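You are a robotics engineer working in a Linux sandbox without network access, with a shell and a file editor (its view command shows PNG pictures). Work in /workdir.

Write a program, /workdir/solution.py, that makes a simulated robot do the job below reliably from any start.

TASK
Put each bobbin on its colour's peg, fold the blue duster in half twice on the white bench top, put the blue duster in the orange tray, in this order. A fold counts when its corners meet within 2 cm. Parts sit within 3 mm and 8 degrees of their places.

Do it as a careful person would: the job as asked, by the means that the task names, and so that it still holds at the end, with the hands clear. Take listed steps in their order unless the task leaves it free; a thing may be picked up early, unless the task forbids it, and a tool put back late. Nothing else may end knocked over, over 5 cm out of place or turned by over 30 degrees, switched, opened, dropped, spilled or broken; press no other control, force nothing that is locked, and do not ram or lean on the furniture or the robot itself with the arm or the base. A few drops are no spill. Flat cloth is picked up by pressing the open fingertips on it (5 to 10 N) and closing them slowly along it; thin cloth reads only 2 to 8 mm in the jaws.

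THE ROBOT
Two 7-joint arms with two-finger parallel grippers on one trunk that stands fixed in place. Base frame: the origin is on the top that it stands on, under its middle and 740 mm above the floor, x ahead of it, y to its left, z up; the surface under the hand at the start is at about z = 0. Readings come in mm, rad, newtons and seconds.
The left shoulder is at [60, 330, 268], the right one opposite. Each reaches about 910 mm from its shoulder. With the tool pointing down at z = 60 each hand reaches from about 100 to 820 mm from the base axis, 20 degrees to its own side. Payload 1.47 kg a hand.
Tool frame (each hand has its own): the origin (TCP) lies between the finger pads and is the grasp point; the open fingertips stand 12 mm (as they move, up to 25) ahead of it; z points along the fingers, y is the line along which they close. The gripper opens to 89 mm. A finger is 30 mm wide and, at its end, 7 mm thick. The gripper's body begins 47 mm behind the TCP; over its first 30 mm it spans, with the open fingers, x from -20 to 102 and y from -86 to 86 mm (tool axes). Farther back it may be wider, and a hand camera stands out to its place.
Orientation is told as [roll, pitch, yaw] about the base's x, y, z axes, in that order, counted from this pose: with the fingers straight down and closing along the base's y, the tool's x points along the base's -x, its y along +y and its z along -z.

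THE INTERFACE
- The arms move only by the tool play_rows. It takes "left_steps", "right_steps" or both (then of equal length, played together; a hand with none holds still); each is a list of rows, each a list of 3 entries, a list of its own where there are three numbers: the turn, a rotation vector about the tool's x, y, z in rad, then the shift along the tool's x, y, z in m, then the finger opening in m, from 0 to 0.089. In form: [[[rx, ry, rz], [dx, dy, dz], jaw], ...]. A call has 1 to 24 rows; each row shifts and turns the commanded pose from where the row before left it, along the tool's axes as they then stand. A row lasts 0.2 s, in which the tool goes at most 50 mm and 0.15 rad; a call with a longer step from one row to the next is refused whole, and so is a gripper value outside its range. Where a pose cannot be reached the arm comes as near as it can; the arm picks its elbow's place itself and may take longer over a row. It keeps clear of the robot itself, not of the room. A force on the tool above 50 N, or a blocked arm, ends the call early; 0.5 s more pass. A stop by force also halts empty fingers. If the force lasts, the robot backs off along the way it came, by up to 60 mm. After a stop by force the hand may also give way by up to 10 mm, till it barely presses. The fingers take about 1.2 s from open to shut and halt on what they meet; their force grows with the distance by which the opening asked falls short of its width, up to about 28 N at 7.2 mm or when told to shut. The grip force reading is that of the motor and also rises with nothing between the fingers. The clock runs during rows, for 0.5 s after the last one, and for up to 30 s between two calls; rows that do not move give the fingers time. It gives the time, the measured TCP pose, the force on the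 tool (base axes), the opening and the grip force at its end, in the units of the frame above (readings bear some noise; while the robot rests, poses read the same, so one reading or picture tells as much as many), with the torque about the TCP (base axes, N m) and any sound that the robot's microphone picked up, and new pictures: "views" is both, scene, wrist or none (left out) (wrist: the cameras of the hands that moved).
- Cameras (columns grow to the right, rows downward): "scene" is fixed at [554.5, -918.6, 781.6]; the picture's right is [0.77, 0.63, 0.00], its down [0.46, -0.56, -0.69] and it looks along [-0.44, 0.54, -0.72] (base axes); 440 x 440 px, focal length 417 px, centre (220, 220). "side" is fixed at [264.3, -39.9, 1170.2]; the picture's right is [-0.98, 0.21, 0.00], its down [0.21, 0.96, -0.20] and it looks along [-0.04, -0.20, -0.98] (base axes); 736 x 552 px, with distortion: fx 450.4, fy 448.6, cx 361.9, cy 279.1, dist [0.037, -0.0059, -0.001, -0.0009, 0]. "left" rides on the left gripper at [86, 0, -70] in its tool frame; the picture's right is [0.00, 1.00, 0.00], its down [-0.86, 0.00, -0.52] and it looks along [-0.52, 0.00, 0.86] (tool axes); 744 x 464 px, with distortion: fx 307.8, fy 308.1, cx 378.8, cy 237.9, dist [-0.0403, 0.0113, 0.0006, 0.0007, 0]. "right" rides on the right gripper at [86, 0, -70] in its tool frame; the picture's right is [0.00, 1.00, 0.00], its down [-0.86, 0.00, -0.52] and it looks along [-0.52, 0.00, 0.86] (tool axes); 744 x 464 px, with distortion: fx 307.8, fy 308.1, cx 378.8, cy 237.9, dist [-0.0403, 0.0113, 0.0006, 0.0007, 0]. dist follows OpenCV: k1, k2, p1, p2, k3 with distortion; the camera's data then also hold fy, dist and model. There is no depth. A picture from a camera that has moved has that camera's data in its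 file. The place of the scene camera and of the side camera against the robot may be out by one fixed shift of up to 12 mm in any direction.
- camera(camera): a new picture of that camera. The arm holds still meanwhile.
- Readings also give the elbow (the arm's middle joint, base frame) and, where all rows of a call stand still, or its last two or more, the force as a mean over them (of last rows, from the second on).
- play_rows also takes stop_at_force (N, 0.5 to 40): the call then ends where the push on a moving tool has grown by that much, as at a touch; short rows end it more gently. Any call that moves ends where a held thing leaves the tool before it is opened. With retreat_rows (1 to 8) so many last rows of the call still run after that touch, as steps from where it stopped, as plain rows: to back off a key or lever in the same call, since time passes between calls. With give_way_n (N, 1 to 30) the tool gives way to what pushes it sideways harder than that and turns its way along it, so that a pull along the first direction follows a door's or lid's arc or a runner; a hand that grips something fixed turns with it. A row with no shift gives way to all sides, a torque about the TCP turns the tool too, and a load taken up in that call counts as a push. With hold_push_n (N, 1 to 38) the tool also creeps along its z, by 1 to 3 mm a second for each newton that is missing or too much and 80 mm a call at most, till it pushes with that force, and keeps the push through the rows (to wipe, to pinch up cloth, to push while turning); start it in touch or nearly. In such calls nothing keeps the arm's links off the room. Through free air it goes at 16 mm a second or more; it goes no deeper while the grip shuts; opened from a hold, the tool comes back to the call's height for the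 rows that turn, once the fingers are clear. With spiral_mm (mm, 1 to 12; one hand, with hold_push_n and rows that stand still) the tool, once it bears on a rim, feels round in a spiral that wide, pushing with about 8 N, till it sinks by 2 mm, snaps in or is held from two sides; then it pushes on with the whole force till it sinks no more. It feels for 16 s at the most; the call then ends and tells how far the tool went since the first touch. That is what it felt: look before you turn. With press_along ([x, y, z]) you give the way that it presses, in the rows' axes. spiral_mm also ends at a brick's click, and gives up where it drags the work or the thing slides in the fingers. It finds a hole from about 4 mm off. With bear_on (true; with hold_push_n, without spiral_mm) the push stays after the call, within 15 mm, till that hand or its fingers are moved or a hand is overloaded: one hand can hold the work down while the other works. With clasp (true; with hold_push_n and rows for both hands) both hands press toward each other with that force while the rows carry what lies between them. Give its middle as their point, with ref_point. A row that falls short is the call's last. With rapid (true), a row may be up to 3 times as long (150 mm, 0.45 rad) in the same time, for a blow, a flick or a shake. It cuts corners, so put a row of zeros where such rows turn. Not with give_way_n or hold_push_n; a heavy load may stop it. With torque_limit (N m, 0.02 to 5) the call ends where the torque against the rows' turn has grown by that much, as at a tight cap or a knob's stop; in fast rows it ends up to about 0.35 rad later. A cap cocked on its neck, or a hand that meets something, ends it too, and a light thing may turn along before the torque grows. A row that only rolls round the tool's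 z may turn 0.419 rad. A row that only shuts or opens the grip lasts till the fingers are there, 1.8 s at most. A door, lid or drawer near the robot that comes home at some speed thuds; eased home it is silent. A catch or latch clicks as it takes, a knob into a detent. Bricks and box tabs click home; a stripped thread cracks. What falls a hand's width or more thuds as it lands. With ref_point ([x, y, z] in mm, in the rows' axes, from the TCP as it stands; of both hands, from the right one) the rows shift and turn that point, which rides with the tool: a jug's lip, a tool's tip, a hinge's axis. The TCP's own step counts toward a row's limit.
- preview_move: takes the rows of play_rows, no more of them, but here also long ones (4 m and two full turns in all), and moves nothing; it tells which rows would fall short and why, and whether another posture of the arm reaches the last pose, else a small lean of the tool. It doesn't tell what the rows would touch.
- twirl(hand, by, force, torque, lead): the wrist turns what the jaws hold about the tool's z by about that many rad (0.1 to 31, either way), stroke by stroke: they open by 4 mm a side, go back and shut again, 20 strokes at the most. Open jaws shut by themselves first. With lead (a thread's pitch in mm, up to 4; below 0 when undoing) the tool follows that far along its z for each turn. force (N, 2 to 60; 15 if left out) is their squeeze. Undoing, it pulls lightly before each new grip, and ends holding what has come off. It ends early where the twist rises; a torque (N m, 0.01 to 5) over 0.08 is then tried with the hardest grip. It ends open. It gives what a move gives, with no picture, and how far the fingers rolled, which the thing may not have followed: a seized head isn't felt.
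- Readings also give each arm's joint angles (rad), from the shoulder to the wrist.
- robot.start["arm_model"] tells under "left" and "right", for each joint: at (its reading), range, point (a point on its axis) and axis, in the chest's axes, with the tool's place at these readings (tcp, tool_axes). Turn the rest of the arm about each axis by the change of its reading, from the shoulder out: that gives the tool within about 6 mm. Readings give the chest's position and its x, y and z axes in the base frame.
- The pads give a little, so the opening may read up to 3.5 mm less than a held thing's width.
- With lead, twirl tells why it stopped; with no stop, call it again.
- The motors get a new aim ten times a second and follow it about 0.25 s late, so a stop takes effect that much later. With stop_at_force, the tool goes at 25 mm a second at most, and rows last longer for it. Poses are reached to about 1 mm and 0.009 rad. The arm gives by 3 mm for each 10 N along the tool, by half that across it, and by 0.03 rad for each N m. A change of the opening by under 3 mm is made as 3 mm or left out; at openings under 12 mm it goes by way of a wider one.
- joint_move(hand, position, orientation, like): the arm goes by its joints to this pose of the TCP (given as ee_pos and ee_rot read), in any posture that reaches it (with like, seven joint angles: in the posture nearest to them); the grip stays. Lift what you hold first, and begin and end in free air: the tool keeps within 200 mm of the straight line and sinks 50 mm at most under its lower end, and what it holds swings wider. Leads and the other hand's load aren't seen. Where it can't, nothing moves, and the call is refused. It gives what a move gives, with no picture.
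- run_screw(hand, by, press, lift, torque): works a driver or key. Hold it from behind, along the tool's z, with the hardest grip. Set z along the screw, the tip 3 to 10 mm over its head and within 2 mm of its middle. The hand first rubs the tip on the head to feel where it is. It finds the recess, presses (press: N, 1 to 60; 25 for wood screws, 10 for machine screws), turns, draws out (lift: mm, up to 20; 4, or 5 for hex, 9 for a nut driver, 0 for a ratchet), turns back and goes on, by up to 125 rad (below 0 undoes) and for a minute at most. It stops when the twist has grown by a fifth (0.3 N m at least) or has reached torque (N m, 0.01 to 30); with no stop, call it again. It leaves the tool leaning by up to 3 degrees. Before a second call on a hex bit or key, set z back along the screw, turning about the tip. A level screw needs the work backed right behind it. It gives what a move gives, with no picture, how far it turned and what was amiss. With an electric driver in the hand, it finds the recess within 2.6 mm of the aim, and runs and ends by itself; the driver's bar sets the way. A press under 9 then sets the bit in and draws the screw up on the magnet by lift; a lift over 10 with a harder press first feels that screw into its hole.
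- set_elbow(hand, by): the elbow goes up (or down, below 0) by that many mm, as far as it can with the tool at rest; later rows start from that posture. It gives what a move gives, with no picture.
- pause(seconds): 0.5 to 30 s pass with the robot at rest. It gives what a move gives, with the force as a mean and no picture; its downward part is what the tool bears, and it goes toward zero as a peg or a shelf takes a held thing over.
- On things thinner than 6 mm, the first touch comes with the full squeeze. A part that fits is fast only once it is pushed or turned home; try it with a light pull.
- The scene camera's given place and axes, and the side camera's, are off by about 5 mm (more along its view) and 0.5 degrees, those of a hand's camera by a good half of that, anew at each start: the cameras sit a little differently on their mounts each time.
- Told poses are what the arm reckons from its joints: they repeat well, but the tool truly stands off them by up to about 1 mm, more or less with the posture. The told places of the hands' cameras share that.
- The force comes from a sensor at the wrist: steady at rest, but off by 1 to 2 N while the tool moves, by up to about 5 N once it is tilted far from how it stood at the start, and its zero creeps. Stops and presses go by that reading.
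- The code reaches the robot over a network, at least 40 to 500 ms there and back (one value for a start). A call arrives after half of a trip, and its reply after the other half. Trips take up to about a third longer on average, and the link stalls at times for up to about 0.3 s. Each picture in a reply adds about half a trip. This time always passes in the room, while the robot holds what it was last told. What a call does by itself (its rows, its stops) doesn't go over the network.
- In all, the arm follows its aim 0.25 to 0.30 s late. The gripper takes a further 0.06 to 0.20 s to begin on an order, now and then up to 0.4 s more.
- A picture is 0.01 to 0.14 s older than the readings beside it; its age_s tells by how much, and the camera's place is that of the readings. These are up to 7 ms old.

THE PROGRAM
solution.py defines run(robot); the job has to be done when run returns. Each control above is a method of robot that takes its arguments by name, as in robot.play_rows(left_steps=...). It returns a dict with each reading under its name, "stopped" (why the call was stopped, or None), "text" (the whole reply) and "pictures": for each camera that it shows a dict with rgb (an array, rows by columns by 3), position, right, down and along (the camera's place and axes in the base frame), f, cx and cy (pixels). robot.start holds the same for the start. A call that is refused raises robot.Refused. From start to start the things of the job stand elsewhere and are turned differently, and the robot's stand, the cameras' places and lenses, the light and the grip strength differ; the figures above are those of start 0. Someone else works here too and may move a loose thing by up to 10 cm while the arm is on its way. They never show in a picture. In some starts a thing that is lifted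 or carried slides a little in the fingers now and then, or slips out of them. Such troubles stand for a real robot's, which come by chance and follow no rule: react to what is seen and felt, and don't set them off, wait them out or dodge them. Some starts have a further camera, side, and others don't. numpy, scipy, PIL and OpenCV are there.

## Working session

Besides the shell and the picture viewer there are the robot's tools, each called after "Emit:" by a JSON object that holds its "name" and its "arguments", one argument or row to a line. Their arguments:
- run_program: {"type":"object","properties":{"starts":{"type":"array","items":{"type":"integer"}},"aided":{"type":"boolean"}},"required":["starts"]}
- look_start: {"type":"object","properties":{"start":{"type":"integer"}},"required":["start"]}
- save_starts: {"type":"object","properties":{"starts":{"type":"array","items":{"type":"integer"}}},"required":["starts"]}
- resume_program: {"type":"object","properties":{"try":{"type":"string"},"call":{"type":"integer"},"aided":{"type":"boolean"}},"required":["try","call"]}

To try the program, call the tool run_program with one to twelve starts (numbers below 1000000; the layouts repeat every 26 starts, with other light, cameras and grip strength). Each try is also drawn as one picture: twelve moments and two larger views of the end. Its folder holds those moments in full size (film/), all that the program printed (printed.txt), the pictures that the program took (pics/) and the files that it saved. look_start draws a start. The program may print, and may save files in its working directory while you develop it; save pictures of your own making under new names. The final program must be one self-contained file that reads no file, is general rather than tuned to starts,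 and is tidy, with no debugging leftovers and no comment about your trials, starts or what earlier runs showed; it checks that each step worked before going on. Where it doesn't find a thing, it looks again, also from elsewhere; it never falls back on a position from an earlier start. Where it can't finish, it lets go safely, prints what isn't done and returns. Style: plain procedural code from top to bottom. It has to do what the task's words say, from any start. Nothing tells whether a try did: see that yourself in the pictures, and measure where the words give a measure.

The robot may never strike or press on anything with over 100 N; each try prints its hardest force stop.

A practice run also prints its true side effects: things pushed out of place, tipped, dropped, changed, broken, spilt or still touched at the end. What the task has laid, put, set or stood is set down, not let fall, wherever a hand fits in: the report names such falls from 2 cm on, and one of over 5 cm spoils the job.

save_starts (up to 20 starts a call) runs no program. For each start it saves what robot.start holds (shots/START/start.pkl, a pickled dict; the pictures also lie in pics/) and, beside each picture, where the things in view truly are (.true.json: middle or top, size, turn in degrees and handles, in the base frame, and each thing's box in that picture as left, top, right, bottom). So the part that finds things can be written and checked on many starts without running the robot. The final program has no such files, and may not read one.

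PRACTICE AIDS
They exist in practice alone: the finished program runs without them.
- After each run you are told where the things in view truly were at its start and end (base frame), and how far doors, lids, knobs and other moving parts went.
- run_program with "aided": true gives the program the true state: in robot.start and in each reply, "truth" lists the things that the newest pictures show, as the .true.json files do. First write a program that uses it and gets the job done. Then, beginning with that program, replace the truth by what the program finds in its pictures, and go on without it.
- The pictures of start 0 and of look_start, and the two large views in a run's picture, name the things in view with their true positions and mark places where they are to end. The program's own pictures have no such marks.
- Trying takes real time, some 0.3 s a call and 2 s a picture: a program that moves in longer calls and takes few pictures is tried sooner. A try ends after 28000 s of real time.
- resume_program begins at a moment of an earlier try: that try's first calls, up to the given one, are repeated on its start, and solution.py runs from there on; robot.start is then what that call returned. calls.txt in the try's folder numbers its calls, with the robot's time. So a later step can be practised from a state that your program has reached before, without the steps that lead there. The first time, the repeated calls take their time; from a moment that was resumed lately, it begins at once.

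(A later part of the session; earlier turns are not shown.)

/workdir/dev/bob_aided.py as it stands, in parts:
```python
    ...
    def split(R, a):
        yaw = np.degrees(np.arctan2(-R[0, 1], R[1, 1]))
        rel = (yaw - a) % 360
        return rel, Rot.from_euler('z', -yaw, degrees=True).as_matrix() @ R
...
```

```bash
cd /workdir; python3 dev/l5.py 049 | cut -c1-260; grep "VERDICT\|END\|flush\|CRASH" runs/049*/log.txt | sed 's/runs.049_start//; s/.log.txt:/ /' | cut -c1-110
```

```text
== 049_start130
208s c142 0.29 F0 r3:13 H l1:0 T473 r0:26 T271 S
344s c210 0.49 F0 r3:50 H r1:32 H l3:27 T451 r0:3 T352 S
534s c309 0.45 F0 r2:21 H r0:28 H l2:2 T488 r3:19 r3:21 r3:5 T293 S
770s c438 0.35 F0 r0:7 H l2:4 T486 r1:10 T324 S
913s c514 0.75 F0 e(10,2) e(7,1) e(6,2) e(4,2) e(5,2) e(6,1)
983s c570 0.73 F0 e(6,2) e(4,2) e(7,1) e(4,2) e(5,1) e(5,3) e(5,1)
1062s c634 0.72 F0 e(6,2) e(5,2) e(5,1) e(4,3) e(5,2) e(5,2) e(5,2)
1140s c698 0.72 F0 r1:48 H r3:40 H r1:5 H l3:31 T452 r0:2 T313 S
1386s c826 0.74 F0
== 049_start131
218s c161 0.29 F0 r3:6 H l1:7 T453 r2:2 r2:7 r2:52 T292 S
419s c267 0.62 F0 r2:68 H r0:11 H l2:21J T467 r1:4 T259 S
599s c357 0.55 F0 r0:26 H l2:28 T488 r3:3 T331 S
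732s c426 0.75 F0 e(10,2) e(7,0) e(10,2) e(10,2) e(10,2) e(9,1)
804s c482 0.74 F0 e(9,1) e(9,2) e(6,0) e(10,1) e(9,2) e(10,1) e(8,1)
884s c546 0.74 F0 e(9,1) e(10,1) e(5,1) e(9,1) e(9,1) e(10,1) e(9,1)
965s c610 0.74 F0 r3:57 H r1:1 H r3:2 H
1115s c691 0.42 F0 r3:22 H r1:15 H r3:1 H r1:31 H l3:11 T380
1374s c818 0.41 F0
== 049_start133
248s c144 0.25 F0 r3:25J H l1:15 T461 r2:56 T269 S
408s c211 0.57 F0 r3:42 H r1:25 H r3:44 H l1:16 T488 r0:14 r0:16J r0:18 T318 S
733s c363 0.71 F0 e(5,1) e(-2,-1) scoop[l2:26 r3:25] e(10,2) placed(10,15|385) left(6,9|389)
823s c408 0.51 F1 e(4) e(4) scoop[r2:23] e(2) l2:167 e(2,6) placed(7,4|11) left(7,1|7)
910s c456 0.26
922s c464 0.26 F2 e(3,4) e(4,4) e(2,2) scoop[l0:167 r0:25] in tray(4,2|6) left(10,11|20)
1026s c523 0.26 F2
1037s c531 0.26 l1:123
1083s c556 0.18 F0 r1:14 H l3:27 T471 r0:8 T325 S
1246s c632 0.72 F0 e(-0,9) e(1,10) scoop[l2:28 r1:11] e(0,0) e(2,4) placed(23,9|386) left(19,2|386)
1343s c682 0.51 F1 e(4) e(14) scoop[r3:29] e(3) l3:171 e(1,12) placed(8,20|20) left(19,12|28)
1432s c730 0.26
1444s c738 0.26 F0
== 049_start136
223s c163 0.21 F0 r3:28 H r1:4 H l3:3 T490 r0:4 T341 S
422s c263 0.78 F0 e(1,12) e(0,7) e(1,12) e(1,9) scoop[l2:25 r1:19] e(7,2) e(5,2) placed(7,4|388) left(2,3|390)
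534s c330 0.51 F1 e(0) e(8) scoop[r3:23] e(2) l3:170J e(2,6) placed(2,9|15) left(1,5|18)
616s c378 0.27
626s c386 0.27 F2 e(4,11) e(2,11) e(3,10) scoop[l2:164 r0:22] in tray(1,4|17) left(2,15|15)
719s c445 0.26 F2
728s c453 0.26
748s c469 0.26 F0 l3:129
788s c494 0.30 F0 r3:65 H r0:1 H l2:3 T487 r3:30 T321 S
982s c595 0.83 F0 e(6,4) e(5,3) e(-3,-5) e(5,4) e(5,3) e(1,4) scoop[l1:21 r0:25] e(5,5) placed(7,8|385) left(3,2|388)
1103s c673 0.51 F1 e(2) e(4) scoop[r2:22] e(2) l2:170 e(2,14) placed(6,7|15) left(9,4|12)
1185s c723 0.26
1195s c731 0.26 F2 e(2,5) e(3,2) e(3,4) scoop[l1:165 r1:25] in tray(4,2|12) left(6,1|12)
1286s c790 0.26 F2
== 049_start145

== 049_start146

== 049_start150
196s c141 0.26 F0 r3:16 H l1:11 T487 r2:1
324s c204 0.29 F0 r1:75 H r3:9J H l1:43 T424 r2:2 T272 S
489s c293 0.45 F0 r3:19 H l1:47 T461 r0:1 T351 S
626s c369 0.72 F0 e(5,15) e(1,-2) e(4,20) e(3,-1) e(5,18) e(4,-0) scoop[l2:20 r3:23] e(2,2) placed(50,11|386) left(35,6|385)
738s c446 0.50 F1 e(5) e(5) scoop[r2:21] e(2) l2:167 e(2,3) placed(7,12|25) left(3,18|25)
816s c494 0.25
826s c502 0.25 F2 e(3,3) e(2,5) scoop[l3:153 r3:3] in tray(2,14|17) left(10,17|27)
908s c553 0.26 F2
915s c561 0.26 l3:130
960s c585 0.14 F0 r2:28 H l3:18 T448 r2:4 T335 S
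1107s c662 0.63 F0 r1:7 H l3:23 T485 r0:3 T309 S
1246s c739 0.74 F0
== 049_start151
277s c199 0.20 F0 r3:5 H l1:2 T489 r0:4 T342 S
428s c275 0.77 F0 e(1,2) e(-1,-0) scoop[l2:25 r3:26] e(10,4) placed(9,8|385) left(2,2|386)
506s c319 0.51 F1 e(-0) e(1) scoop[r1:20] e(2) l1:170 e(0,8) placed(4,6|11) left(4,4|7)
588s c367 0.25
598s c375 0.25 F2 e(3,3) e(2,2) scoop[l2:168 r0:24] in tray(3,5|7) left(5,3|10)
683s c426 0.26 F2
691s c434 0.26 l1:128
734s c458 0.16 F0 r1:16 H r3:120 H r2:13 H l0:16 T488 r1:19 r1:55 T259 S
1004s c595 0.76 F0 e(4,1) e(10,-1) scoop[l3:18 r2:27] e(8,23) placed(143,108|399) left(151,103|393)
1084s c639 0.54 F0 r2:71 H r0:5 H r2:31 H l0:12J T489 r3:16 r1:27 r3:28 T336 S
1371s c791 0.35 F0
== 049_start152

== 049_start153
212s c148 0.25 F0 r2:51J H l0:35 T443 r1:4 T276 S
366s c224 0.76 F0 e(3,0) e(0,-1) scoop[l3:22 r2:29] e(3,10) placed(12,5|375) left(4,8|378)
450s c269 0.51 F1 e(3) e(5) scoop[r3:23] e(3) l3:163E e(12) l3:165E
544s c325 0.44 F0 r1:11 H r3:85 H r2:15 H r3:24 H l1:14 T488
850s c461 0.58 F0 r3:3 H l1:11 T460 r0:16 T324 S
1004s c538 0.74 F0 e(-3,3) e(0,-)
1052s c570 0.72 F0 e(-1,4) e(-0,-)
1100s c602 0.71 F0 e(0,4) e(-4,-2) e(5,3) e(-1,-1) scoop[l2:19 r3:22] e(20,4) placed(147,168|426) left(155,175|440)
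1203s c662 0.54 F0 r3:38 H r1:34 H l0:7 T472 r3:4 T338 S
1411s c761 0.74 F0
== 049_start154
207s c136 0.24 F0 r3:16 H l1:24 T470 r0:3 T346 S
358s c212 0.70 F0 e(-2,4) e(-2,-2) scoop[l2:29 r3:23] e(2,5) e(0,4) placed(14,7|390) left(5,0|390)
454s c264 0.50 F1 e(0) e(3) scoop[r1:22] e(2) l1:174 e(2,4) placed(5,3|7) left(3,4|8)
537s c312 0.25
550s c320 0.25 F2 e(3,8) e(4,8) scoop[l2:170 r3:18] in tray(1,2|3) left(13,2|13)
641s c373 0.25 F2
648s c381 0.25 l1:131J
694s c406 0.15 F0 r1:50 H l3:9 T486 r0:69 T257 S
833s c472 0.61 F0 e(3,2) e(-4,-2) e(3,3) e(-4,-5) e(4,2) e(-5,0)
912s c528 0.61 F0 e(-5,1) e(3,3) e(-5,-0) e(3,2) e(-5,0) e(4,3) e(-4,1)
998s c591 0.60 F0 e(-5,0) e(4,3) e(-4,-0) e(3,2) e(-5,-1) e(3,2) e(-5,-2)
1084s c654 0.60 F0 r3:43 H r1:14 H l3:8 T462 r0:20 T307 S
1280s c751 0.52 F0 r1:4 H l3:5 T487 r2:14 T322 S
1438s c829 0.70 F0
== 049_start155
226s c157 0.26 F0 r3:11 H r1:15 H r3:19 H l1:2 T469 r2:5 T339 S
478s c275 0.79 F0 e(1,5) e(6,1) e(8,2) e(-4,-0) e(2,2) e(-2,-1) scoop[l0:21J r3:51E]
587s c341 0.74 F0 e(-4,0) e(2,2) e(-0,2) e(-5,0) e(3,3) e(0,2) e(-0,1) scoop[l0:17 r3:19] e(0,-0) e(15,3) placed(2,13|386) left(6,11|388)
742s c432 0.52 F1 e(2) e(6) scoop[r1:22] e(2) l1:173 e(1,12) placed(12,4|28) left(8,4|29)
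833s c484 0.26
845s c492 0.26 F0 r3:156 H r2:115 H r3:73 H r0:50 H l2:3 T425 r3:5 T327 S
1178s c639 0.75 F0 e(9,2) e(0,-1) e(5,3) e(4,1) scoop[l1:21 r0:22] e(3,9) placed(6,7|380) left(2,6|381)
1289s c701 0.51 F1 e(2) e(3) scoop[r1:21] e(2) l1:166E e(2) l1:167E
1392s c756 0.46 F0
133 [823|2276|c408] VERDICT 1 True pic 100 bench (389, 389)
133 [910|2552|c456] flush 4.42 193.94
133 [922|2565|c464] VERDICT 2 True pic 115 bench (7, 14)
133 [1026|2841|c523] VERDICT 2 True pic 134 tray (20, 26)
133 [1030|2845|c526] END (20, 26)
133 [1343|3670|c682] VERDICT 1 True pic 176 bench (386, 386)
133 [1432|3884|c730] flush 17.65 183.84
133 [1444|3898|c738] VERDICT 1 False pic 191 bench (28, 31)
136 [534|1316|c330] VERDICT 1 True pic 88 bench (390, 390)
136 [616|1603|c378] flush 13.18 190.51
136 [626|1614|c386] VERDICT 2 True pic 103 bench (18, 19)
136 [719|1937|c445] VERDICT 2 True pic 122 tray (15, 21)
136 [721|1941|c448] END (15, 21)
136 [1103|3126|c673] VERDICT 1 True pic 181 bench (388, 388)
136 [1185|3347|c723] flush 9.63 191.19
136 [1195|3356|c731] VERDICT 2 True pic 196 bench (12, 20)
136 [1286|3658|c790] VERDICT 2 True pic 215 tray (12, 13)
136 [1289|3663|c793] END (12, 13)
145 [370|534|c228] END (232, 232)
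146 [604|924|c422] END (292, 292)
150 [738|2218|c446] VERDICT 1 True pic 113 bench (385, 385)
150 [816|2496|c494] flush 5.82 192.45
150 [826|2508|c502] VERDICT 2 True pic 128 bench (25, 26)
150 [908|2768|c553] VERDICT 2 True pic 144 tray (27, 27)
150 [910|2772|c556] END (27, 27)
151 [506|1054|c319] VERDICT 1 True pic 86 bench (386, 387)
151 [588|1364|c367] flush 4.75 194.20
151 [598|1377|c375] VERDICT 2 True pic 101 bench (7, 17)
151 [683|1644|c426] VERDICT 2 True pic 117 tray (10, 17)
151 [685|1649|c429] END (10, 17)
152 [1364|2434|c2161] END (290, 290)
153 [450|1053|c269] VERDICT 1 True pic 74 bench (378, 378)
153 [544|1412|c325] VERDICT 1 False pic 86 bench (383, 384)
154 [454|1072|c264] VERDICT 1 True pic 74 bench (390, 390)
154 [537|1427|c312] flush 11.10 195.68
154 [550|1441|c320] VERDICT 2 True pic 89 bench (8, 10)
154 [641|1742|c373] VERDICT 2 True pic 105 tray (13, 15)
154 [643|1746|c376] END (13, 15)
155 [742|1827|c432] VERDICT 1 True pic 119 bench (388, 388)
155 [833|2116|c484] flush 15.58 185.73
155 [845|2128|c492] VERDICT 1 False pic 134 bench (29, 30)
155 [1289|3467|c701] VERDICT 1 True pic 185 bench (381, 381)
155 [1392|3773|c756] VERDICT 1 False pic 197 bench (382, 384)
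```

```bash
cd /workdir && grep -n "blue" runs/049_start145/log.txt | cut -c1-200 | head -40; grep -n STOPPED runs/049_start145/log.txt | cut -c1-220; echo; sed -n '/bobbin blue/,$p' runs/049_start146/log.txt | cut -c1-200 | head -24; echo; head -60 runs/049_start152/log.txt | cut -c1-220
```

```text
1:[9|11|c4] survey right 511.50 855.00 ([  46. -176.  174.], (red, white, green, blue, black, yellow), 0.69)
2:[13|17|c6] survey right 511.50 855.00 ([ 450. -544.   84.], (yellow, black, green, red, blue, white), 0.21)
3:[19|25|c9] survey right 511.50 855.00 ([  42. -168.  177.], (red, white, green, blue, black, yellow), 0.70)
11:[38|68|c20] spots {red: [ 451.6 -149.5    0. ], yellow: [ 372.7 -434.3    0. ], green: [ 464.4 -497.2    0. ], blue: [ 263.4 -432.9    0. ], white: [ 350.1 -173.     0. ], black: [ 285.  -311.8    
27:[85|122|c47] bobbin blue [ 263.4 -432.9    0. ] pitch -22
28:[93|132|c53] take blue [ 263.4 -432.9    0. ] ([ 262.8 -432.2    0. ], 0.96)
29:[95|135|c55] take blue [ 262.8 -432.2    0. ] ([ 262.9 -432.2    0. ], 0.86)
34:[118|164|c67] search blue None None
35:[122|170|c69] search blue None None
36:[128|178|c72] search blue None None
37:[132|183|c74] search blue ([ 258.9 -188.6    0. ], 0.20) None
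38:[132|183|c74] bobbin blue [ 258.9 -188.6    0. ] pitch -22
39:[135|189|c77] take blue [ 258.9 -188.6    0. ] None
40:[141|197|c82] search blue None None
41:[144|204|c84] search blue None None
42:[150|212|c87] search blue None None
43:[153|216|c89] search blue ([ 258.8 -188.1    0. ], 0.15) None
44:[153|216|c89] bobbin blue [ 258.8 -188.1    0. ] pitch -22
45:[156|221|c92] take blue [ 258.8 -188.1    0. ] None
90:[307|448|c182] search blue ([ 218.2 -296.4    0. ], 0.12) None
91:[307|448|c182] bobbin blue [ 218.2 -296.4    0. ] pitch -22
92:[311|455|c185] take blue [ 218.2 -296.4    0. ] None
93:[317|463|c190] search blue None None
94:[320|468|c192] search blue ([ 199.6 -308.6    0. ], 0.23) None
95:[320|469|c192] bobbin blue [ 199.6 -308.6    0. ] pitch None
96:[329|478|c197] take blue [ 199.6 -308.6    0. ] None
97:[336|488|c202] search blue ([ 216.2 -291.2    0. ], 0.12) None
98:[336|488|c202] bobbin blue [ 216.2 -291.2    0. ] pitch -22
99:[341|494|c205] take blue [ 216.2 -291.2    0. ] None
100:[347|504|c210] search blue ([ 216.9 -292.8    0. ], 0.11) None
101:[347|504|c210] bobbin blue [ 216.9 -292.8    0. ] pitch -22
102:[351|510|c213] take blue [ 216.9 -292.8    0. ] None
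103:[356|519|c218] search blue ([ 217.4 -293.5    0. ], 0.12) None
104:[356|519|c218] bobbin blue [ 217.4 -293.5    0. ] pitch -22
105:[360|524|c221] take blue [ 217.4 -293.5    0. ] None
106:[364|529|c224] GAVE UP these bobbins are not on their pegs: blue
24:[75|118|c44] STOPPED play_rows stopped in row 3 (right hand): it sank and bears again, or is held from two sides; the commanded pose is now t (379.10, 445.80, 400.00) (0.20, 0.30, 0.00) (-0.32, -0.43, -0.02, 1.97, -0.
32:[109|153|c62] STOPPED joint_move stopped (right hand): the held thing left the tool; the commanded pose is now the measured one (379.10, 445.20, 399.90) (-0.10, 0.30, 0.60) (-0.32, -0.44, -0.02, 1.97, -0.01, 1.61, 0.0
55:[186|281|c112] STOPPED play_rows stopped in row 3 (right hand): it sank and bears again, or is held from two sides; the commanded pose is now t (379.20, 446.00, 400.00) (-0.10, 0.20, 0.40) (-0.32, -0.43, -0.02, 1.97, 
77:[251|381|c151] STOPPED play_rows stopped in row 3 (right hand): it sank and bears again, or is held from two sides; the commanded pose is now t (379.20, 446.00, 399.90) (0.10, 0.20, 0.20) (-0.32, -0.43, -0.02, 1.97, -

[120|176|c92] bobbin blue [ 311.2 -599.     0. ] pitch 0
[122|180|c95] take blue [ 311.2 -599.     0. ] ([ 311.6 -599.5    0. ], 0.89)
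[124|183|c97] take blue [ 311.6 -599.5    0. ] ([ 311.4 -599.4    0. ], 0.87)
[128|187|c99] skim [ 311.6 -599.6   53.2] [ 142.3 -660.6   53.2] 156.53
[132|196|c101] lifted 40.50
[132|198|c102] STOPPED joint_move stopped (right hand): the held thing left the tool; the commanded pose is now the measured one (379.60, 446.40, 399.90) (0.10, 0.40, 0.20) (-0.31, -0.43, -0.02, 1.96,
[134|198|c102] ?sweep stopped (right hand): the held thing left the tool; the commanded pose is now the measured one [  -1.5 -598.6  118. ] (-1.76, -0.50, 0.00, 2.85, 0.02, 0.79, -0.06)
[149|216|c111] search blue None None
[152|222|c113] search blue None None
[157|230|c116] search blue None None
[159|234|c118] search blue None None
[164|242|c121] search blue None None
[167|247|c123] search blue None None
[170|251|c125] search blue None None
[175|258|c129] search blue None None
[179|264|c131] search blue None None
[184|271|c134] search blue None None
[187|275|c136] search blue None None
[192|286|c139] search blue None None
[194|290|c141] search blue None None
[197|295|c143] search blue None None
[203|303|c147] search blue None None
[206|307|c149] search blue None None
[212|314|c152] search blue None None

[10|12|c5] survey right 511.50 1059.00 ([ 154. -448.   69.], (blue, white, yellow, red, black, green), 0.38)
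[12|17|c7] survey right 511.50 1059.00 ([  82. -576.   57.], (yellow, black, blue, green, white, red), 0.95)
[17|24|c10] survey right 511.50 1059.00 ([ 126. -512.   57.], (black, blue, green, white, red, yellow), 0.45)
[24|33|c14] holder [  85.4 -570.6   56.5] 360
[27|37|c16] holder [  83.7 -571.9   56.5] 335
[30|40|c18] holder [  85.3 -574.1   56.5] 360
[30|41|c18] calibration [-1.2 -1.5  0.4 -0.3 -0.1 -0.2] [  85.5 -572.3   56.7] 0.03
[30|61|c18] spots {red: [ 315.7 -521.     0. ], yellow: [ 463.  -634.9    0. ], green: [ 168.7 -368.7    0. ], blue: [ 452.  -710.9    0. ], white: [ 449.5 -531.5    0. ], black: [ 394.4 -592.3    0. ]}
[30|62|c18] bobbin green [ 168.7 -368.7    0. ] pitch None
[47|74|c23] refused left [ 168.7 -368.7  118. ] (1.42, 1.05, 0.00, 0.76, -0.00, 1.34, -0.00) 0.87
[49|75|c24] refused left [ 168.7 -368.7  118. ] (1.42, 1.05, 0.00, 0.76, -0.00, 1.34, -0.00) 0.44
[50|76|c25] refused left [ 168.7 -368.7  118. ] (1.42, 1.05, 0.00, 0.76, -0.00, 1.34, -0.00) 0.22
[50|76|c26] refused left [ 168.7 -368.7  118. ] (1.42, 1.05, 0.00, 0.76, -0.00, 1.34, -0.26) 0.23
[55|81|c30] refused left [ 168.7 -368.7  118. ] (1.42, 1.05, 0.00, 0.76, -0.00, 1.34, -0.26) 0.77
[55|81|c30] refused left [ 195.8 -308.9  200.9] (1.36, 0.69, 0.00, 1.15, -0.00, 1.31, -0.20) 0.39
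[55|81|c30] refused left [ 204.2 -267.4  233.6] (1.33, 0.51, 0.00, 1.34, -0.00, 1.30, -0.16) 0.19
[55|82|c31] refused left [ 168.7 -368.7  118. ] (1.42, 1.05, 0.00, 0.76, -0.00, 1.34, 0.26) 0.77
[55|82|c31] refused left [ 197.4 -308.6  200.4] (1.35, 0.69, 0.02, 1.14, -0.01, 1.31, 0.07) 0.38
[55|82|c31] refused left [ 205.7 -267.2  233. ] (1.31, 0.51, 0.02, 1.34, -0.01, 1.30, -0.02) 0.19
[57|84|c33] refused left [ 168.7 -368.7  118. ] (1.42, 1.05, 0.00, 0.76, -0.00, 1.34, 0.26) 0.71
[57|84|c33] refused left [ 196.4 -309.3  235. ] (1.36, 0.69, 0.00, 1.04, -0.00, 1.41, 0.07) 0.35
[58|85|c34] refused left [ 196.4 -309.3  235. ] (1.36, 0.69, 0.00, 1.04, -0.00, 1.41, 0.07) 0.18
[58|86|c35] refused left [ 168.7 -368.7  118. ] (1.42, 1.05, 0.00, 0.76, -0.00, 1.34, -0.52) 0.53
[58|86|c35] refused left [ 191.7 -327.2  207.8] (1.36, 0.78, 0.02, 0.97, -0.02, 1.39, -0.27) 0.26
[60|88|c37] refused left [ 170.9 -229.9  310.7] (1.38, 0.33, 0.00, 1.38, -0.00, 1.43, -0.28) 0.72
[62|89|c38] refused left [ 170.9 -229.9  310.7] (1.38, 0.33, 0.00, 1.38, -0.00, 1.43, -0.28) 0.36
[63|90|c39] refused left [ 170.9 -229.9  310.7] (1.38, 0.33, 0.00, 1.38, -0.00, 1.43, -0.28) 0.18
[66|93|c42] refused left [ 168.7 -368.5  117.9] (1.36, 0.97, 0.00, 0.91, 0.18, 1.23, 1.72) 0.18
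[67|95|c45] refused left [ 168.7 -368.6  118. ] (1.46, 0.91, 0.00, 1.03, -0.17, 1.13, -1.98) 0.41
[67|95|c45] refused left [ 170.3 -366.2  114.7] (1.43, 0.94, -0.03, 0.97, 0.03, 1.18, -0.15) 0.21
[68|97|c47] refused left [ 168.7 -368.6  118. ] (1.46, 0.91, 0.00, 1.03, -0.17, 1.13, -1.98) 0.34
[68|97|c47] refused left [ 172.2 -369.3  149.7] (1.41, 0.94, 0.00, 0.87, -0.00, 1.27, -0.12) 0.17
[68|98|c48] refused left [ 168.7 -368.6  118. ] (1.37, 0.91, 0.00, 1.03, 0.17, 1.13, 1.98) 0.32
[68|98|c48] refused left [ 170.3 -371.2  152.1] (1.38, 0.94, -0.03, 0.87, 0.20, 1.28, 1.85) 0.16
[70|100|c50] refused left [ 168.7 -368.6  118. ] (1.37, 0.91, 0.00, 1.03, 0.17, 1.13, 1.98) 0.16
[70|100|c51] refused left [ 168.7 -368.6  118. ] (1.42, 0.74, 0.00, 1.37, -0.00, 0.76, -0.00) 0.61
[70|101|c51] refused left [ 173.6 -376.8  145.3] (1.39, 0.85, 0.00, 1.07, 0.08, 1.07, 0.89) 0.30
[72|102|c52] refused left [ 173.6 -376.8  145.3] (1.39, 0.85, 0.00, 1.07, 0.08, 1.07, 0.89) 0.15
[73|103|c54] refused left [ 168.7 -368.6  118. ] (1.42, 0.74, 0.00, 1.37, -0.00, 0.76, -0.00) 0.30
[73|103|c54] refused left [ 172.6 -374.6  131. ] (1.40, 0.80, 0.00, 1.22, 0.04, 0.91, 0.45) 0.15
[73|104|c55] refused left [ 168.7 -368.6  118. ] (1.40, 0.75, 0.00, 1.36, 0.10, 0.78, -0.34) 0.37
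[73|104|c55] refused left [ 168.5 -375.9  134.4] (1.37, 0.82, 0.04, 1.18, 0.07, 0.97, 0.41) 0.18
[74|106|c57] refused left [ 168.7 -368.6  118. ] (1.40, 0.75, 0.00, 1.36, 0.10, 0.78, -0.34) 0.18
[75|108|c59] refused left [ 168.7 -368.6  118. ] (1.40, 0.75, 0.00, 1.36, 0.10, 0.78, -0.34) 0.59
[77|109|c60] refused left [ 168.7 -368.6  118. ] (1.40, 0.75, 0.00, 1.36, 0.10, 0.78, -0.34) 0.29
[77|110|c61] refused left [ 168.7 -368.6  118. ] (1.43, 0.75, 0.00, 1.36, -0.10, 0.78, 0.34) 0.31
[77|110|c61] refused left [ 172.5 -377.4  142.8] (1.40, 0.79, 0.02, 1.21, -0.01, 0.93, 0.38) 0.15
[78|112|c63] refused left [ 168.7 -368.6  118. ] (1.43, 0.75, 0.00, 1.36, -0.10, 0.78, 0.34) 0.15
[80|114|c65] refused left [ 168.7 -368.6  118. ] (1.43, 0.75, 0.00, 1.36, -0.10, 0.78, 0.34) 0.52
[80|114|c65] refused left [ 175.8 -382.9  177.5] (1.41, 0.79, 0.00, 1.10, -0.01, 1.03, 0.38) 0.26
[80|114|c66] refused left [ 168.7 -368.6  118. ] (1.38, 0.77, 0.00, 1.31, 0.18, 0.84, -0.67) 0.48
[80|114|c66] refused left [ 167.  -383.8  178.9] (1.38, 0.81, 0.02, 1.07, 0.12, 1.07, -0.12) 0.24
[84|119|c70] refused left [ 168.7 -368.6  118. ] (1.38, 0.77, 0.00, 1.31, 0.18, 0.84, -0.67) 0.62
[84|119|c70] refused left [ 207.6 -303.6  235.6] (1.30, 0.46, 0.00, 1.46, 0.17, 1.02, -0.47) 0.31
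[86|120|c71] refused left [ 207.6 -303.6  235.6] (1.30, 0.46, 0.00, 1.46, 0.17, 1.02, -0.47) 0.15
[87|122|c73] refused left [ 168.7 -368.6  118. ] (1.38, 0.77, 0.00, 1.31, 0.18, 0.84, -0.67) 0.31
[87|122|c73] refused left [ 190.1 -339.9  179. ] (1.34, 0.62, 0.00, 1.39, 0.18, 0.93, -0.57) 0.15
[90|127|c76] refused left [ 168.7 -368.6  118. ] (1.30, 0.93, 0.00, 1.01, 0.41, 1.17, 1.56) 0.36
[91|129|c77] refused left [ 168.7 -368.6  118. ] (1.30, 0.93, 0.00, 1.01, 0.41, 1.17, 1.56) 0.18
[92|131|c80] refused left [ 168.7 -368.6  118. ] (1.32, 0.83, 0.00, 1.21, 0.42, 0.98, 1.78) 0.23
```

```bash
cd /workdir && grep -v refused runs/049_start152/log.txt | cut -c1-250 | sed -n '9,60p'; grep -c refused runs/049_start152/log.txt; sed -n '22,34p' runs/049_start152/calls.txt | cut -c1-330
```

```text
[30|62|c18] bobbin green [ 168.7 -368.7    0. ] pitch None
[112|166|c115] bobbin green [ 168.7 -368.7    0. ] pitch None
[172|268|c207] bobbin green [ 168.7 -368.7    0. ] pitch None
[246|396|c317] bobbin green [ 168.7 -368.7    0. ] pitch None
[310|500|c413] bobbin green [ 168.7 -368.7    0. ] pitch None
[378|618|c509] bobbin red [ 315.7 -521.     0. ] pitch -15
[380|623|c513] STOPPED play_rows stopped in row 4 (left hand): the arm was blocked (arm near the other arm); the commanded pose is now the meas (192.70, -331.90, 194.70) (0.70, 0.20, -0.80) (1.27, 0.48, 0.11, 1.62, -0.01, 0.68, 0.57) (358.80, -512.70
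[381|624|c515] STOPPED play_rows stopped in row 2 (left hand): the arm was blocked (arm near the other arm); the commanded pose is now the meas (192.70, -331.90, 194.70) (0.50, 0.30, -0.90) (1.27, 0.48, 0.11, 1.62, -0.01, 0.68, 0.57) (359.00, -512.50
[384|627|c519] STOPPED play_rows stopped in row 3 (left hand): the arm was blocked (arm near the other arm); the commanded pose is now the meas (192.70, -331.90, 194.70) (0.30, 0.30, -0.90) (1.27, 0.48, 0.11, 1.62, -0.01, 0.68, 0.57) (356.80, -515.60
[387|633|c526] STOPPED play_rows stopped in row 2 (right hand): the arm was blocked (arm near the other arm); the commanded pose is now the mea (192.70, -332.00, 194.80) (0.30, 0.10, -0.80) (1.27, 0.48, 0.11, 1.62, -0.01, 0.68, 0.57) (315.20, -520.50
[390|636|c530] STOPPED play_rows stopped in row 2 (left hand): the arm was blocked (arm near the other arm); the commanded pose is now the meas (192.70, -331.90, 194.70) (0.50, 0.40, -0.90) (1.27, 0.48, 0.11, 1.62, -0.01, 0.68, 0.57) (316.00, -520.00
[391|636|c530] bobbin red [ 315.7 -521.     0. ] pitch -22
[391|638|c532] STOPPED play_rows stopped in row 3 (left hand): the arm was blocked (arm near the other arm); the commanded pose is now the meas (192.70, -331.90, 194.70) (0.60, 0.30, -1.00) (1.27, 0.48, 0.11, 1.62, -0.01, 0.68, 0.57) (316.70, -519.50
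[393|642|c536] STOPPED play_rows stopped in row 3 (left hand): the arm was blocked (arm near the other arm); the commanded pose is now the meas (192.70, -331.90, 194.70) (0.40, 0.10, -1.10) (1.27, 0.48, 0.11, 1.62, -0.01, 0.68, 0.57) (317.10, -519.80
[395|643|c538] STOPPED play_rows stopped in row 2 (left hand): the arm was blocked (arm near the other arm); the commanded pose is now the meas (192.70, -331.90, 194.70) (0.70, 0.10, -1.10) (1.27, 0.48, 0.11, 1.62, -0.01, 0.68, 0.57) (317.40, -519.80
[397|646|c542] STOPPED play_rows stopped in row 2 (left hand): the arm was blocked (arm near the other arm); the commanded pose is now the meas (192.80, -331.90, 194.70) (0.30, 0.00, -1.00) (1.27, 0.48, 0.11, 1.62, -0.01, 0.68, 0.57) (319.50, -519.50
[404|657|c551] STOPPED play_rows stopped in row 6 (left hand): the arm was blocked (arm near the other arm); the commanded pose is now the meas (192.70, -331.90, 194.70) (0.30, 0.10, -1.10) (1.27, 0.48, 0.11, 1.62, -0.01, 0.68, 0.57) (305.90, -510.00
[406|657|c551] bobbin red [ 315.7 -521.     0. ] pitch -26
[406|658|c553] STOPPED play_rows stopped in row 2 (left hand): the arm was blocked (arm near the other arm); the commanded pose is now the meas (192.70, -331.90, 194.70) (0.10, 0.10, -1.20) (1.27, 0.48, 0.11, 1.62, -0.01, 0.68, 0.57) (306.00, -510.00
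[408|662|c558] STOPPED play_rows stopped in row 3 (left hand): the arm was blocked (arm near the other arm); the commanded pose is now the meas (192.80, -331.90, 194.70) (0.30, 0.00, -1.00) (1.27, 0.48, 0.11, 1.62, -0.01, 0.68, 0.57) (307.10, -509.40
[422|680|c576] STOPPED play_rows stopped in row 2 (left hand): the arm was blocked (arm near the other arm); the commanded pose is now the meas (192.70, -331.90, 194.70) (0.40, 0.00, -1.10) (1.27, 0.48, 0.11, 1.62, -0.01, 0.68, 0.57) (314.30, -507.00
[423|680|c576] bobbin red [ 315.7 -521.     0. ] pitch 15
[427|687|c582] take red [ 315.7 -521.     0. ] ([ 314.1 -520.1    0. ], 0.92)
[429|691|c584] take red [ 314.1 -520.1    0. ] ([ 313.8 -520.1    0. ], 0.92)
[434|696|c588] lifted 59.50
[434|697|c588] bobbin red [ 313.8 -520.1    0. ] pitch 15
[437|702|c594] take red [ 313.8 -520.1    0. ] ([ 313.7 -520.1    0. ], 0.91)
[438|704|c596] take red [ 313.7 -520.1    0. ] ([ 313.9 -520.2    0. ], 0.89)
[444|711|c600] lifted 59.50
[444|711|c600] bobbin black [ 394.4 -592.3    0. ] pitch 0
[445|715|c605] STOPPED play_rows stopped in row 4 (left hand): the arm was blocked (arm near the other arm); the commanded pose is now the meas (192.80, -331.90, 194.70) (0.30, -0.10, -1.00) (1.27, 0.48, 0.11, 1.62, -0.01, 0.68, 0.57) (352.80, -576.2
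[446|717|c607] STOPPED play_rows stopped in row 3 (left hand): the arm was blocked (arm near the other arm); the commanded pose is now the meas (192.80, -331.90, 194.80) (0.20, -0.10, -0.80) (1.27, 0.48, 0.11, 1.62, -0.01, 0.68, 0.57) (363.70, -583.5
[448|719|c609] STOPPED play_rows stopped in row 2 (left hand): the arm was blocked (arm near the other arm); the commanded pose is now the meas (192.70, -331.90, 194.70) (0.30, -0.10, -1.10) (1.27, 0.48, 0.11, 1.62, -0.01, 0.68, 0.57) (364.00, -583.6
[452|723|c614] bobbin black [ 394.4 -592.3    0. ] pitch -8
[452|725|c616] STOPPED play_rows stopped in row 3 (left hand): the arm was blocked (arm near the other arm); the commanded pose is now the meas (192.80, -331.90, 194.70) (0.10, -0.10, -1.20) (1.27, 0.48, 0.11, 1.62, -0.01, 0.68, 0.57) (373.10, -589.9
[453|728|c618] STOPPED play_rows stopped in row 3 (left hand): the arm was blocked (arm near the other arm); the commanded pose is now the meas (192.60, -331.80, 194.80) (0.00, 0.10, -1.20) (1.27, 0.48, 0.11, 1.62, -0.01, 0.68, 0.57) (374.40, -590.10
[458|734|c626] bobbin black [ 394.4 -592.3    0. ] pitch -15
[475|775|c673] bobbin black [ 394.4 -592.3    0. ] pitch -22
[495|822|c725] bobbin black [ 394.4 -592.3    0. ] pitch -26
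[513|868|c781] STOPPED play_rows stopped in row 3 (left hand): the arm was blocked (arm near the other arm); the commanded pose is now the meas (192.60, -331.90, 194.80) (-0.10, 0.00, -1.20) (1.27, 0.48, 0.11, 1.62, -0.01, 0.68, 0.57) (390.10, -559.8
[514|868|c781] bobbin white [ 449.5 -531.5    0. ] pitch -15
[514|871|c784] STOPPED play_rows stopped in row 3 (left hand): the arm was blocked (arm near the other arm); the commanded pose is now the meas (192.60, -331.80, 194.90) (0.00, 0.10, -1.10) (1.27, 0.48, 0.11, 1.62, -0.01, 0.68, 0.57) (391.10, -561.60
[516|874|c787] STOPPED play_rows stopped in row 3 (left hand): the arm was blocked (arm near the other arm); the commanded pose is now the meas (192.60, -331.80, 194.80) (-0.10, 0.10, -1.00) (1.27, 0.48, 0.11, 1.62, -0.01, 0.68, 0.57) (391.10, -561.5
[517|876|c789] STOPPED play_rows stopped in row 3 (right hand): the arm was blocked (arm near the other arm); the commanded pose is now the mea (192.60, -331.90, 194.70) (0.30, 0.10, -1.00) (1.27, 0.48, 0.11, 1.62, -0.01, 0.68, 0.57) (399.70, -562.80
[518|879|c792] STOPPED play_rows stopped in row 2 (left hand): the arm was blocked (arm near the other arm); the commanded pose is now the meas (192.60, -331.90, 194.80) (0.40, 0.00, -1.10) (1.27, 0.48, 0.11, 1.62, -0.01, 0.68, 0.57) (398.80, -563.20
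[522|884|c797] bobbin white [ 449.5 -531.5    0. ] pitch -22
[522|887|c800] STOPPED play_rows stopped in row 2 (left hand): the arm was blocked (arm near the other arm); the commanded pose is now the meas (192.60, -331.90, 194.80) (0.20, 0.10, -1.00) (1.27, 0.48, 0.11, 1.62, -0.01, 0.68, 0.57) (356.60, -532.90
[526|892|c806] STOPPED play_rows stopped in row 2 (left hand): the arm was blocked (arm near the other arm); the commanded pose is now the meas (192.60, -331.90, 194.80) (0.10, 0.00, -1.00) (1.27, 0.48, 0.11, 1.62, -0.01, 0.68, 0.57) (399.30, -550.80
[528|896|c810] STOPPED play_rows stopped in row 1 (left hand): the arm was blocked (arm near the other arm); the commanded pose is now the meas (192.60, -331.90, 194.80) (0.30, 0.10, -1.00) (1.27, 0.48, 0.11, 1.62, -0.01, 0.68, 0.57) (382.50, -540.60
[541|918|c830] bobbin white [ 449.5 -531.5    0. ] pitch -26
[550|935|c849] bobbin white [ 449.5 -531.5    0. ] pitch 15
[560|952|c865] bobbin white [ 449.5 -531.5    0. ] pitch -15
2198
22 45.6 s joint_move
23 47.4 s joint_move
24 48.8 s joint_move
25 49.9 s joint_move
26 50.0 s preview_move
27 50.2 s preview_move
28 51.9 s joint_move
29 53.6 s joint_move
30 55.4 s joint_move
31 55.7 s preview_move
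32 56.0 s preview_move
33 57.0 s joint_move
34 58.1 s joint_move
```

```bash
cd /workdir && sed -n '27,34p' runs/049_start145/log.txt | cut -c1-500; sed -n '/bobbin blue/,$p' runs/049_start146/log.txt | sed -n 6p; grep -c "left the tool" runs/049*/log.txt
```

```text
[85|122|c47] bobbin blue [ 263.4 -432.9    0. ] pitch -22
[93|132|c53] take blue [ 263.4 -432.9    0. ] ([ 262.8 -432.2    0. ], 0.96)
[95|135|c55] take blue [ 262.8 -432.2    0. ] ([ 262.9 -432.2    0. ], 0.86)
[100|139|c57] skim [ 262.7 -432.6   52.5] [ 240.4 -351.6   52.5] 198.71
[104|144|c59] lifted 40.80
[109|153|c62] STOPPED joint_move stopped (right hand): the held thing left the tool; the commanded pose is now the measured one (379.10, 445.20, 399.90) (-0.10, 0.30, 0.60) (-0.32, -0.44, -0.02, 1.97, -0.01, 1.61, 0.01) (170.60, -184.60, 154.50) (-0.50, -0.80, -2.70) (0.85, -0.61, 0.01, 2.77, 0.05, 1.36, 0.11)
[110|153|c62] ?sweep stopped (right hand): the held thing left the tool; the commanded pose is now the measured one [ 103.2 -207.9  118. ] (0.85, -0.61, 0.01, 2.77, 0.05, 1.36, 0.11)
[118|164|c67] search blue None None
[132|198|c102] STOPPED joint_move stopped (right hand): the held thing left the tool; the commanded pose is now the measured one (379.60, 446.40, 399.90) (0.10, 0.40, 0.20) (-0.31, -0.43, -0.02, 1.96, -0.01, 1.61, 0.01) (9.30, -606.30, 119.10) (0.40, 0.30, -0.30) (-1.76, -0.50, 0.00, 2.85, 0.02, 0.79, -0.06)
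runs/049_start130/log.txt:0
runs/049_start131/log.txt:3
runs/049_start133/log.txt:0
runs/049_start136/log.txt:0
runs/049_start145/log.txt:2
runs/049_start146/log.txt:6
runs/049_start150/log.txt:0
runs/049_start151/log.txt:3
runs/049_start152/log.txt:1
runs/049_start153/log.txt:0
runs/049_start154/log.txt:0
runs/049_start155/log.txt:0
```

```bash
cd /workdir && for s in 153 155; do grep -n "tray\|STOPPED" runs/049_start$s/log.txt | cut -c1-160; done; cat dev/sv.py; ls runs/049_start153/pics | head -5;  ls runs/049_start153/pics | wc -l; ls runs/049_start153 | grep -v state
```

```text
73:[206|300|c144] tray (305.50, 180.00) (276.00, 279.00) 90.00
79:[220|319|c153] tray (310.00, 175.50) (273.00, 276.00) 90.00
"""sv.py RUN [start:call ...]  rectified survey pictures with the true corners"""
exec(open('/workdir/dev/off.py').read())
import re,ast
def trace(*a): pass
def entries(run,tags):
    L=[l.split() for l in open(run+'/cams.txt')]
    fs=sorted(glob.glob(run+'/pics/*.png'),key=lambda f:int(f.split('/')[-1].split('_')[0]))[-len(L):]
    for l in open(run+'/log.txt'):
        m=re.match(r'\[.*\|c(\d+)\]\s+cloth (\w+) (\(\(.*?\)\))',l)
        if m and m[2] in tags:
            c=int(m[1]); ks=[j for j,x in enumerate(L) if int(x[1])<=c and x[2]!='scene']; k=ks[-1]
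            yield c,fs[k],float(L[k][3+(L[k][2]=='right')]),np.array(ast.literal_eval(m[3]),float)
if __name__=='__main__':
    ims=[]; sc=float(os.environ.get('SC',0.6)); cols=int(os.environ.get('COLS',4))
    for a in sys.argv[2:]:
        st,*calls=a.split(':'); run=f'/workdir/runs/{sys.argv[1]}_start{st}'; load_state(run)
        for i,(c,f,gap,T) in enumerate(entries(run,('survey','trailing') if calls else ('survey',))):
            if (calls and str(c) not in calls[0].split(',')) or (not calls and i==0): continue
            im,d=draw_duster(f,gap,T,size=(400,560),scale=sc); im[:16]=255; cv2.putText(im,f'{st} c{c}',(2,12),0,0.45,(0,0,255),1); ims.append(im)
    tile(ims,cols)
000_left.json
000_left.png
000_right.json
000_right.png
000_scene.json
410
calls.txt
cams.txt
film
film.png
log.txt
pics
printed.txt
solution.py
```

```bash
cd /workdir && python3 - <<'EOF'
import glob,cv2,numpy as np
for s in (153,155):
    run=f'runs/049_start{s}'
    L=[l.split() for l in open(run+'/cams.txt')]
    fs=sorted(glob.glob(run+'/pics/*.png'),key=lambda f:int(f.split('/')[-1].split('_')[0]))[-len(L):]
    prev=None
    for l,f in zip(L,fs):
        if l[2]!='scene': continue
        im=cv2.imread(f).astype(float); b,g,r=im[...,0],im[...,1],im[...,2]
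        m=((r>1.35*g)&(g>1.2*b)&(r>90)); m[:, :200]=0; m[260:]=0
        ys,xs=np.nonzero(m)
        if len(xs): print(s,l[1],len(xs),np.percentile(xs,[2,98]).round(),np.percentile(ys,[2,98]).round())
EOF
```

```text
153 158 498 [312. 385.] [191. 239.]
153 161 225 [334. 382.] [190. 249.]
153 178 519 [312. 385.] [190. 232.]
153 181 190 [334. 400.] [192. 246.]
153 198 278 [315. 381.] [191. 232.]
153 201 186 [332. 400.] [190. 252.]
153 206 538 [312. 383.] [191. 235.]
153 231 160 [347. 397.] [190. 235.]
153 239 79 [352. 381.] [190. 222.]
153 246 146 [321. 362.] [192. 231.]
153 250 51 [311. 381.] [198. 222.]
153 255 195 [338. 397.] [190. 236.]
153 257 97 [314. 360.] [193. 228.]
153 261 91 [317. 366.] [191. 235.]
153 273 246 [339. 394.] [190. 249.]
153 280 141 [358. 383.] [201. 233.]
153 285 358 [331. 386.] [190. 235.]
153 291 198 [346. 383.] [190. 229.]
153 298 76 [344. 374.] [193. 231.]
153 305 80 [347. 376.] [205. 231.]
153 312 60 [333. 362.] [200. 231.]
153 335 688 [293. 365.] [197. 245.]
153 339 324 [291. 371.] [203. 254.]
153 359 657 [291. 364.] [198. 247.]
153 362 492 [295. 361.] [205. 253.]
153 382 667 [291. 367.] [198. 244.]
153 385 373 [293. 367.] [204. 255.]
153 405 633 [290. 365.] [198. 250.]
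153 409 90 [309. 360.] [221. 258.]
153 426 650 [294. 361.] [198. 245.]
153 429 186 [312. 370.] [214. 254.]
153 471 883 [291. 376.] [198. 249.]
153 475 319 [292. 360.] [205. 257.]
153 492 767 [293. 371.] [198. 245.]
153 495 208 [311. 376.] [198. 258.]
153 512 245 [313. 364.] [197. 252.]
153 515 144 [324. 378.] [197. 256.]
153 520 358 [300. 373.] [197. 248.]
153 544 77 [294. 373.] [203. 246.]
153 552 37 [292. 325.] [204. 222.]
153 576 73 [291. 364.] [203. 238.]
153 584 43 [292. 364.] [204. 241.]
153 608 55 [289. 365.] [203. 253.]
153 616 22 [290. 340.] [203. 227.]
153 624 48 [288. 360.] [196. 226.]
153 632 78 [289. 313.] [196. 212.]
153 639 104 [300. 353.] [193. 224.]
153 643 45 [288. 314.] [196. 202.]
153 648 53 [289. 358.] [197. 223.]
153 650 33 [296. 338.] [194. 209.]
153 654 62 [291. 364.] [193. 248.]
153 672 551 [293. 360.] [193. 234.]
153 675 223 [292. 358.] [198. 250.]
153 695 468 [290. 359.] [193. 241.]
153 698 126 [292. 361.] [197. 249.]
153 715 89 [311. 370.] [193. 251.]
153 718 85 [310. 362.] [211. 250.]
153 735 133 [308. 358.] [193. 248.]
153 738 56 [325. 360.] [193. 253.]
153 743 294 [304. 358.] [193. 237.]
155 167 1488 [287. 354.] [235. 259.]
155 170 1320 [287. 353.] [238. 259.]
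155 190 1501 [287. 354.] [235. 259.]
155 193 920 [306. 354.] [236. 259.]
155 213 1495 [287. 354.] [235. 259.]
155 216 1109 [289. 349.] [238. 259.]
155 233 1377 [288. 350.] [236. 259.]
155 236 1169 [290. 350.] [236. 259.]
155 253 1365 [289. 354.] [237. 259.]
155 256 1264 [289. 349.] [237. 259.]
155 261 1455 [288. 354.] [236. 259.]
155 281 773 [293. 351.] [243. 259.]
155 289 950 [291. 351.] [238. 259.]
155 297 932 [290. 350.] [237. 259.]
155 306 208 [321. 350.] [237. 259.]
155 314 890 [291. 352.] [242. 259.]
155 322 262 [297. 350.] [248. 259.]
155 329 803 [288. 326.] [237. 259.]
155 347 290 [294. 350.] [245. 259.]
155 355 846 [292. 352.] [243. 259.]
155 363 1018 [292. 352.] [240. 259.]
155 371 232 [322. 349.] [241. 259.]
155 379 795 [293. 352.] [243. 259.]
155 387 981 [293. 351.] [239. 259.]
155 395 261 [296. 350.] [247. 259.]
155 402 821 [288. 327.] [237. 259.]
155 406 878 [298. 352.] [236. 259.]
155 411 1091 [292. 351.] [237. 259.]
155 416 1081 [292. 351.] [237. 259.]
155 418 502 [286. 312.] [236. 259.]
155 422 1252 [287. 339.] [236. 259.]
155 436 1260 [290. 354.] [237. 259.]
155 443 1283 [290. 354.] [237. 259.]
155 449 1339 [288. 354.] [237. 259.]
155 455 1082 [291. 350.] [239. 259.]
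155 462 966 [290. 351.] [242. 259.]
155 467 1324 [288. 352.] [237. 259.]
155 469 1286 [288. 351.] [237. 259.]
155 476 1316 [288. 350.] [237. 259.]
155 502 1481 [287. 353.] [235. 259.]
155 505 1534 [287. 354.] [235. 259.]
155 525 1548 [287. 354.] [235. 259.]
155 528 1514 [287. 354.] [235. 259.]
155 548 1526 [287. 354.] [235. 259.]
155 552 1390 [288. 352.] [236. 259.]
155 572 1494 [287. 354.] [235. 259.]
155 575 1170 [293. 350.] [237. 259.]
155 592 1434 [288. 351.] [236. 259.]
155 596 1280 [288. 351.] [237. 259.]
155 613 1376 [289. 352.] [236. 259.]
155 616 1378 [288. 349.] [236. 259.]
155 621 1447 [288. 354.] [236. 259.]
155 646 1169 [291. 352.] [237. 259.]
155 654 690 [303. 355.] [239. 259.]
155 662 1071 [291. 354.] [238. 259.]
155 670 781 [301. 355.] [238. 259.]
155 677 568 [287. 316.] [236. 259.]
155 681 801 [305. 354.] [237. 259.]
155 686 1088 [291. 351.] [237. 259.]
155 688 644 [288. 317.] [236. 259.]
155 692 1409 [288. 351.] [236. 259.]
155 705 1282 [290. 354.] [237. 259.]
155 712 1259 [289. 354.] [237. 259.]
155 717 1389 [288. 353.] [236. 259.]
155 723 1044 [293. 351.] [239. 259.]
155 730 816 [287. 347.] [243. 259.]
155 737 846 [297. 349.] [240. 259.]
155 744 926 [276. 332.] [243. 259.]
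```

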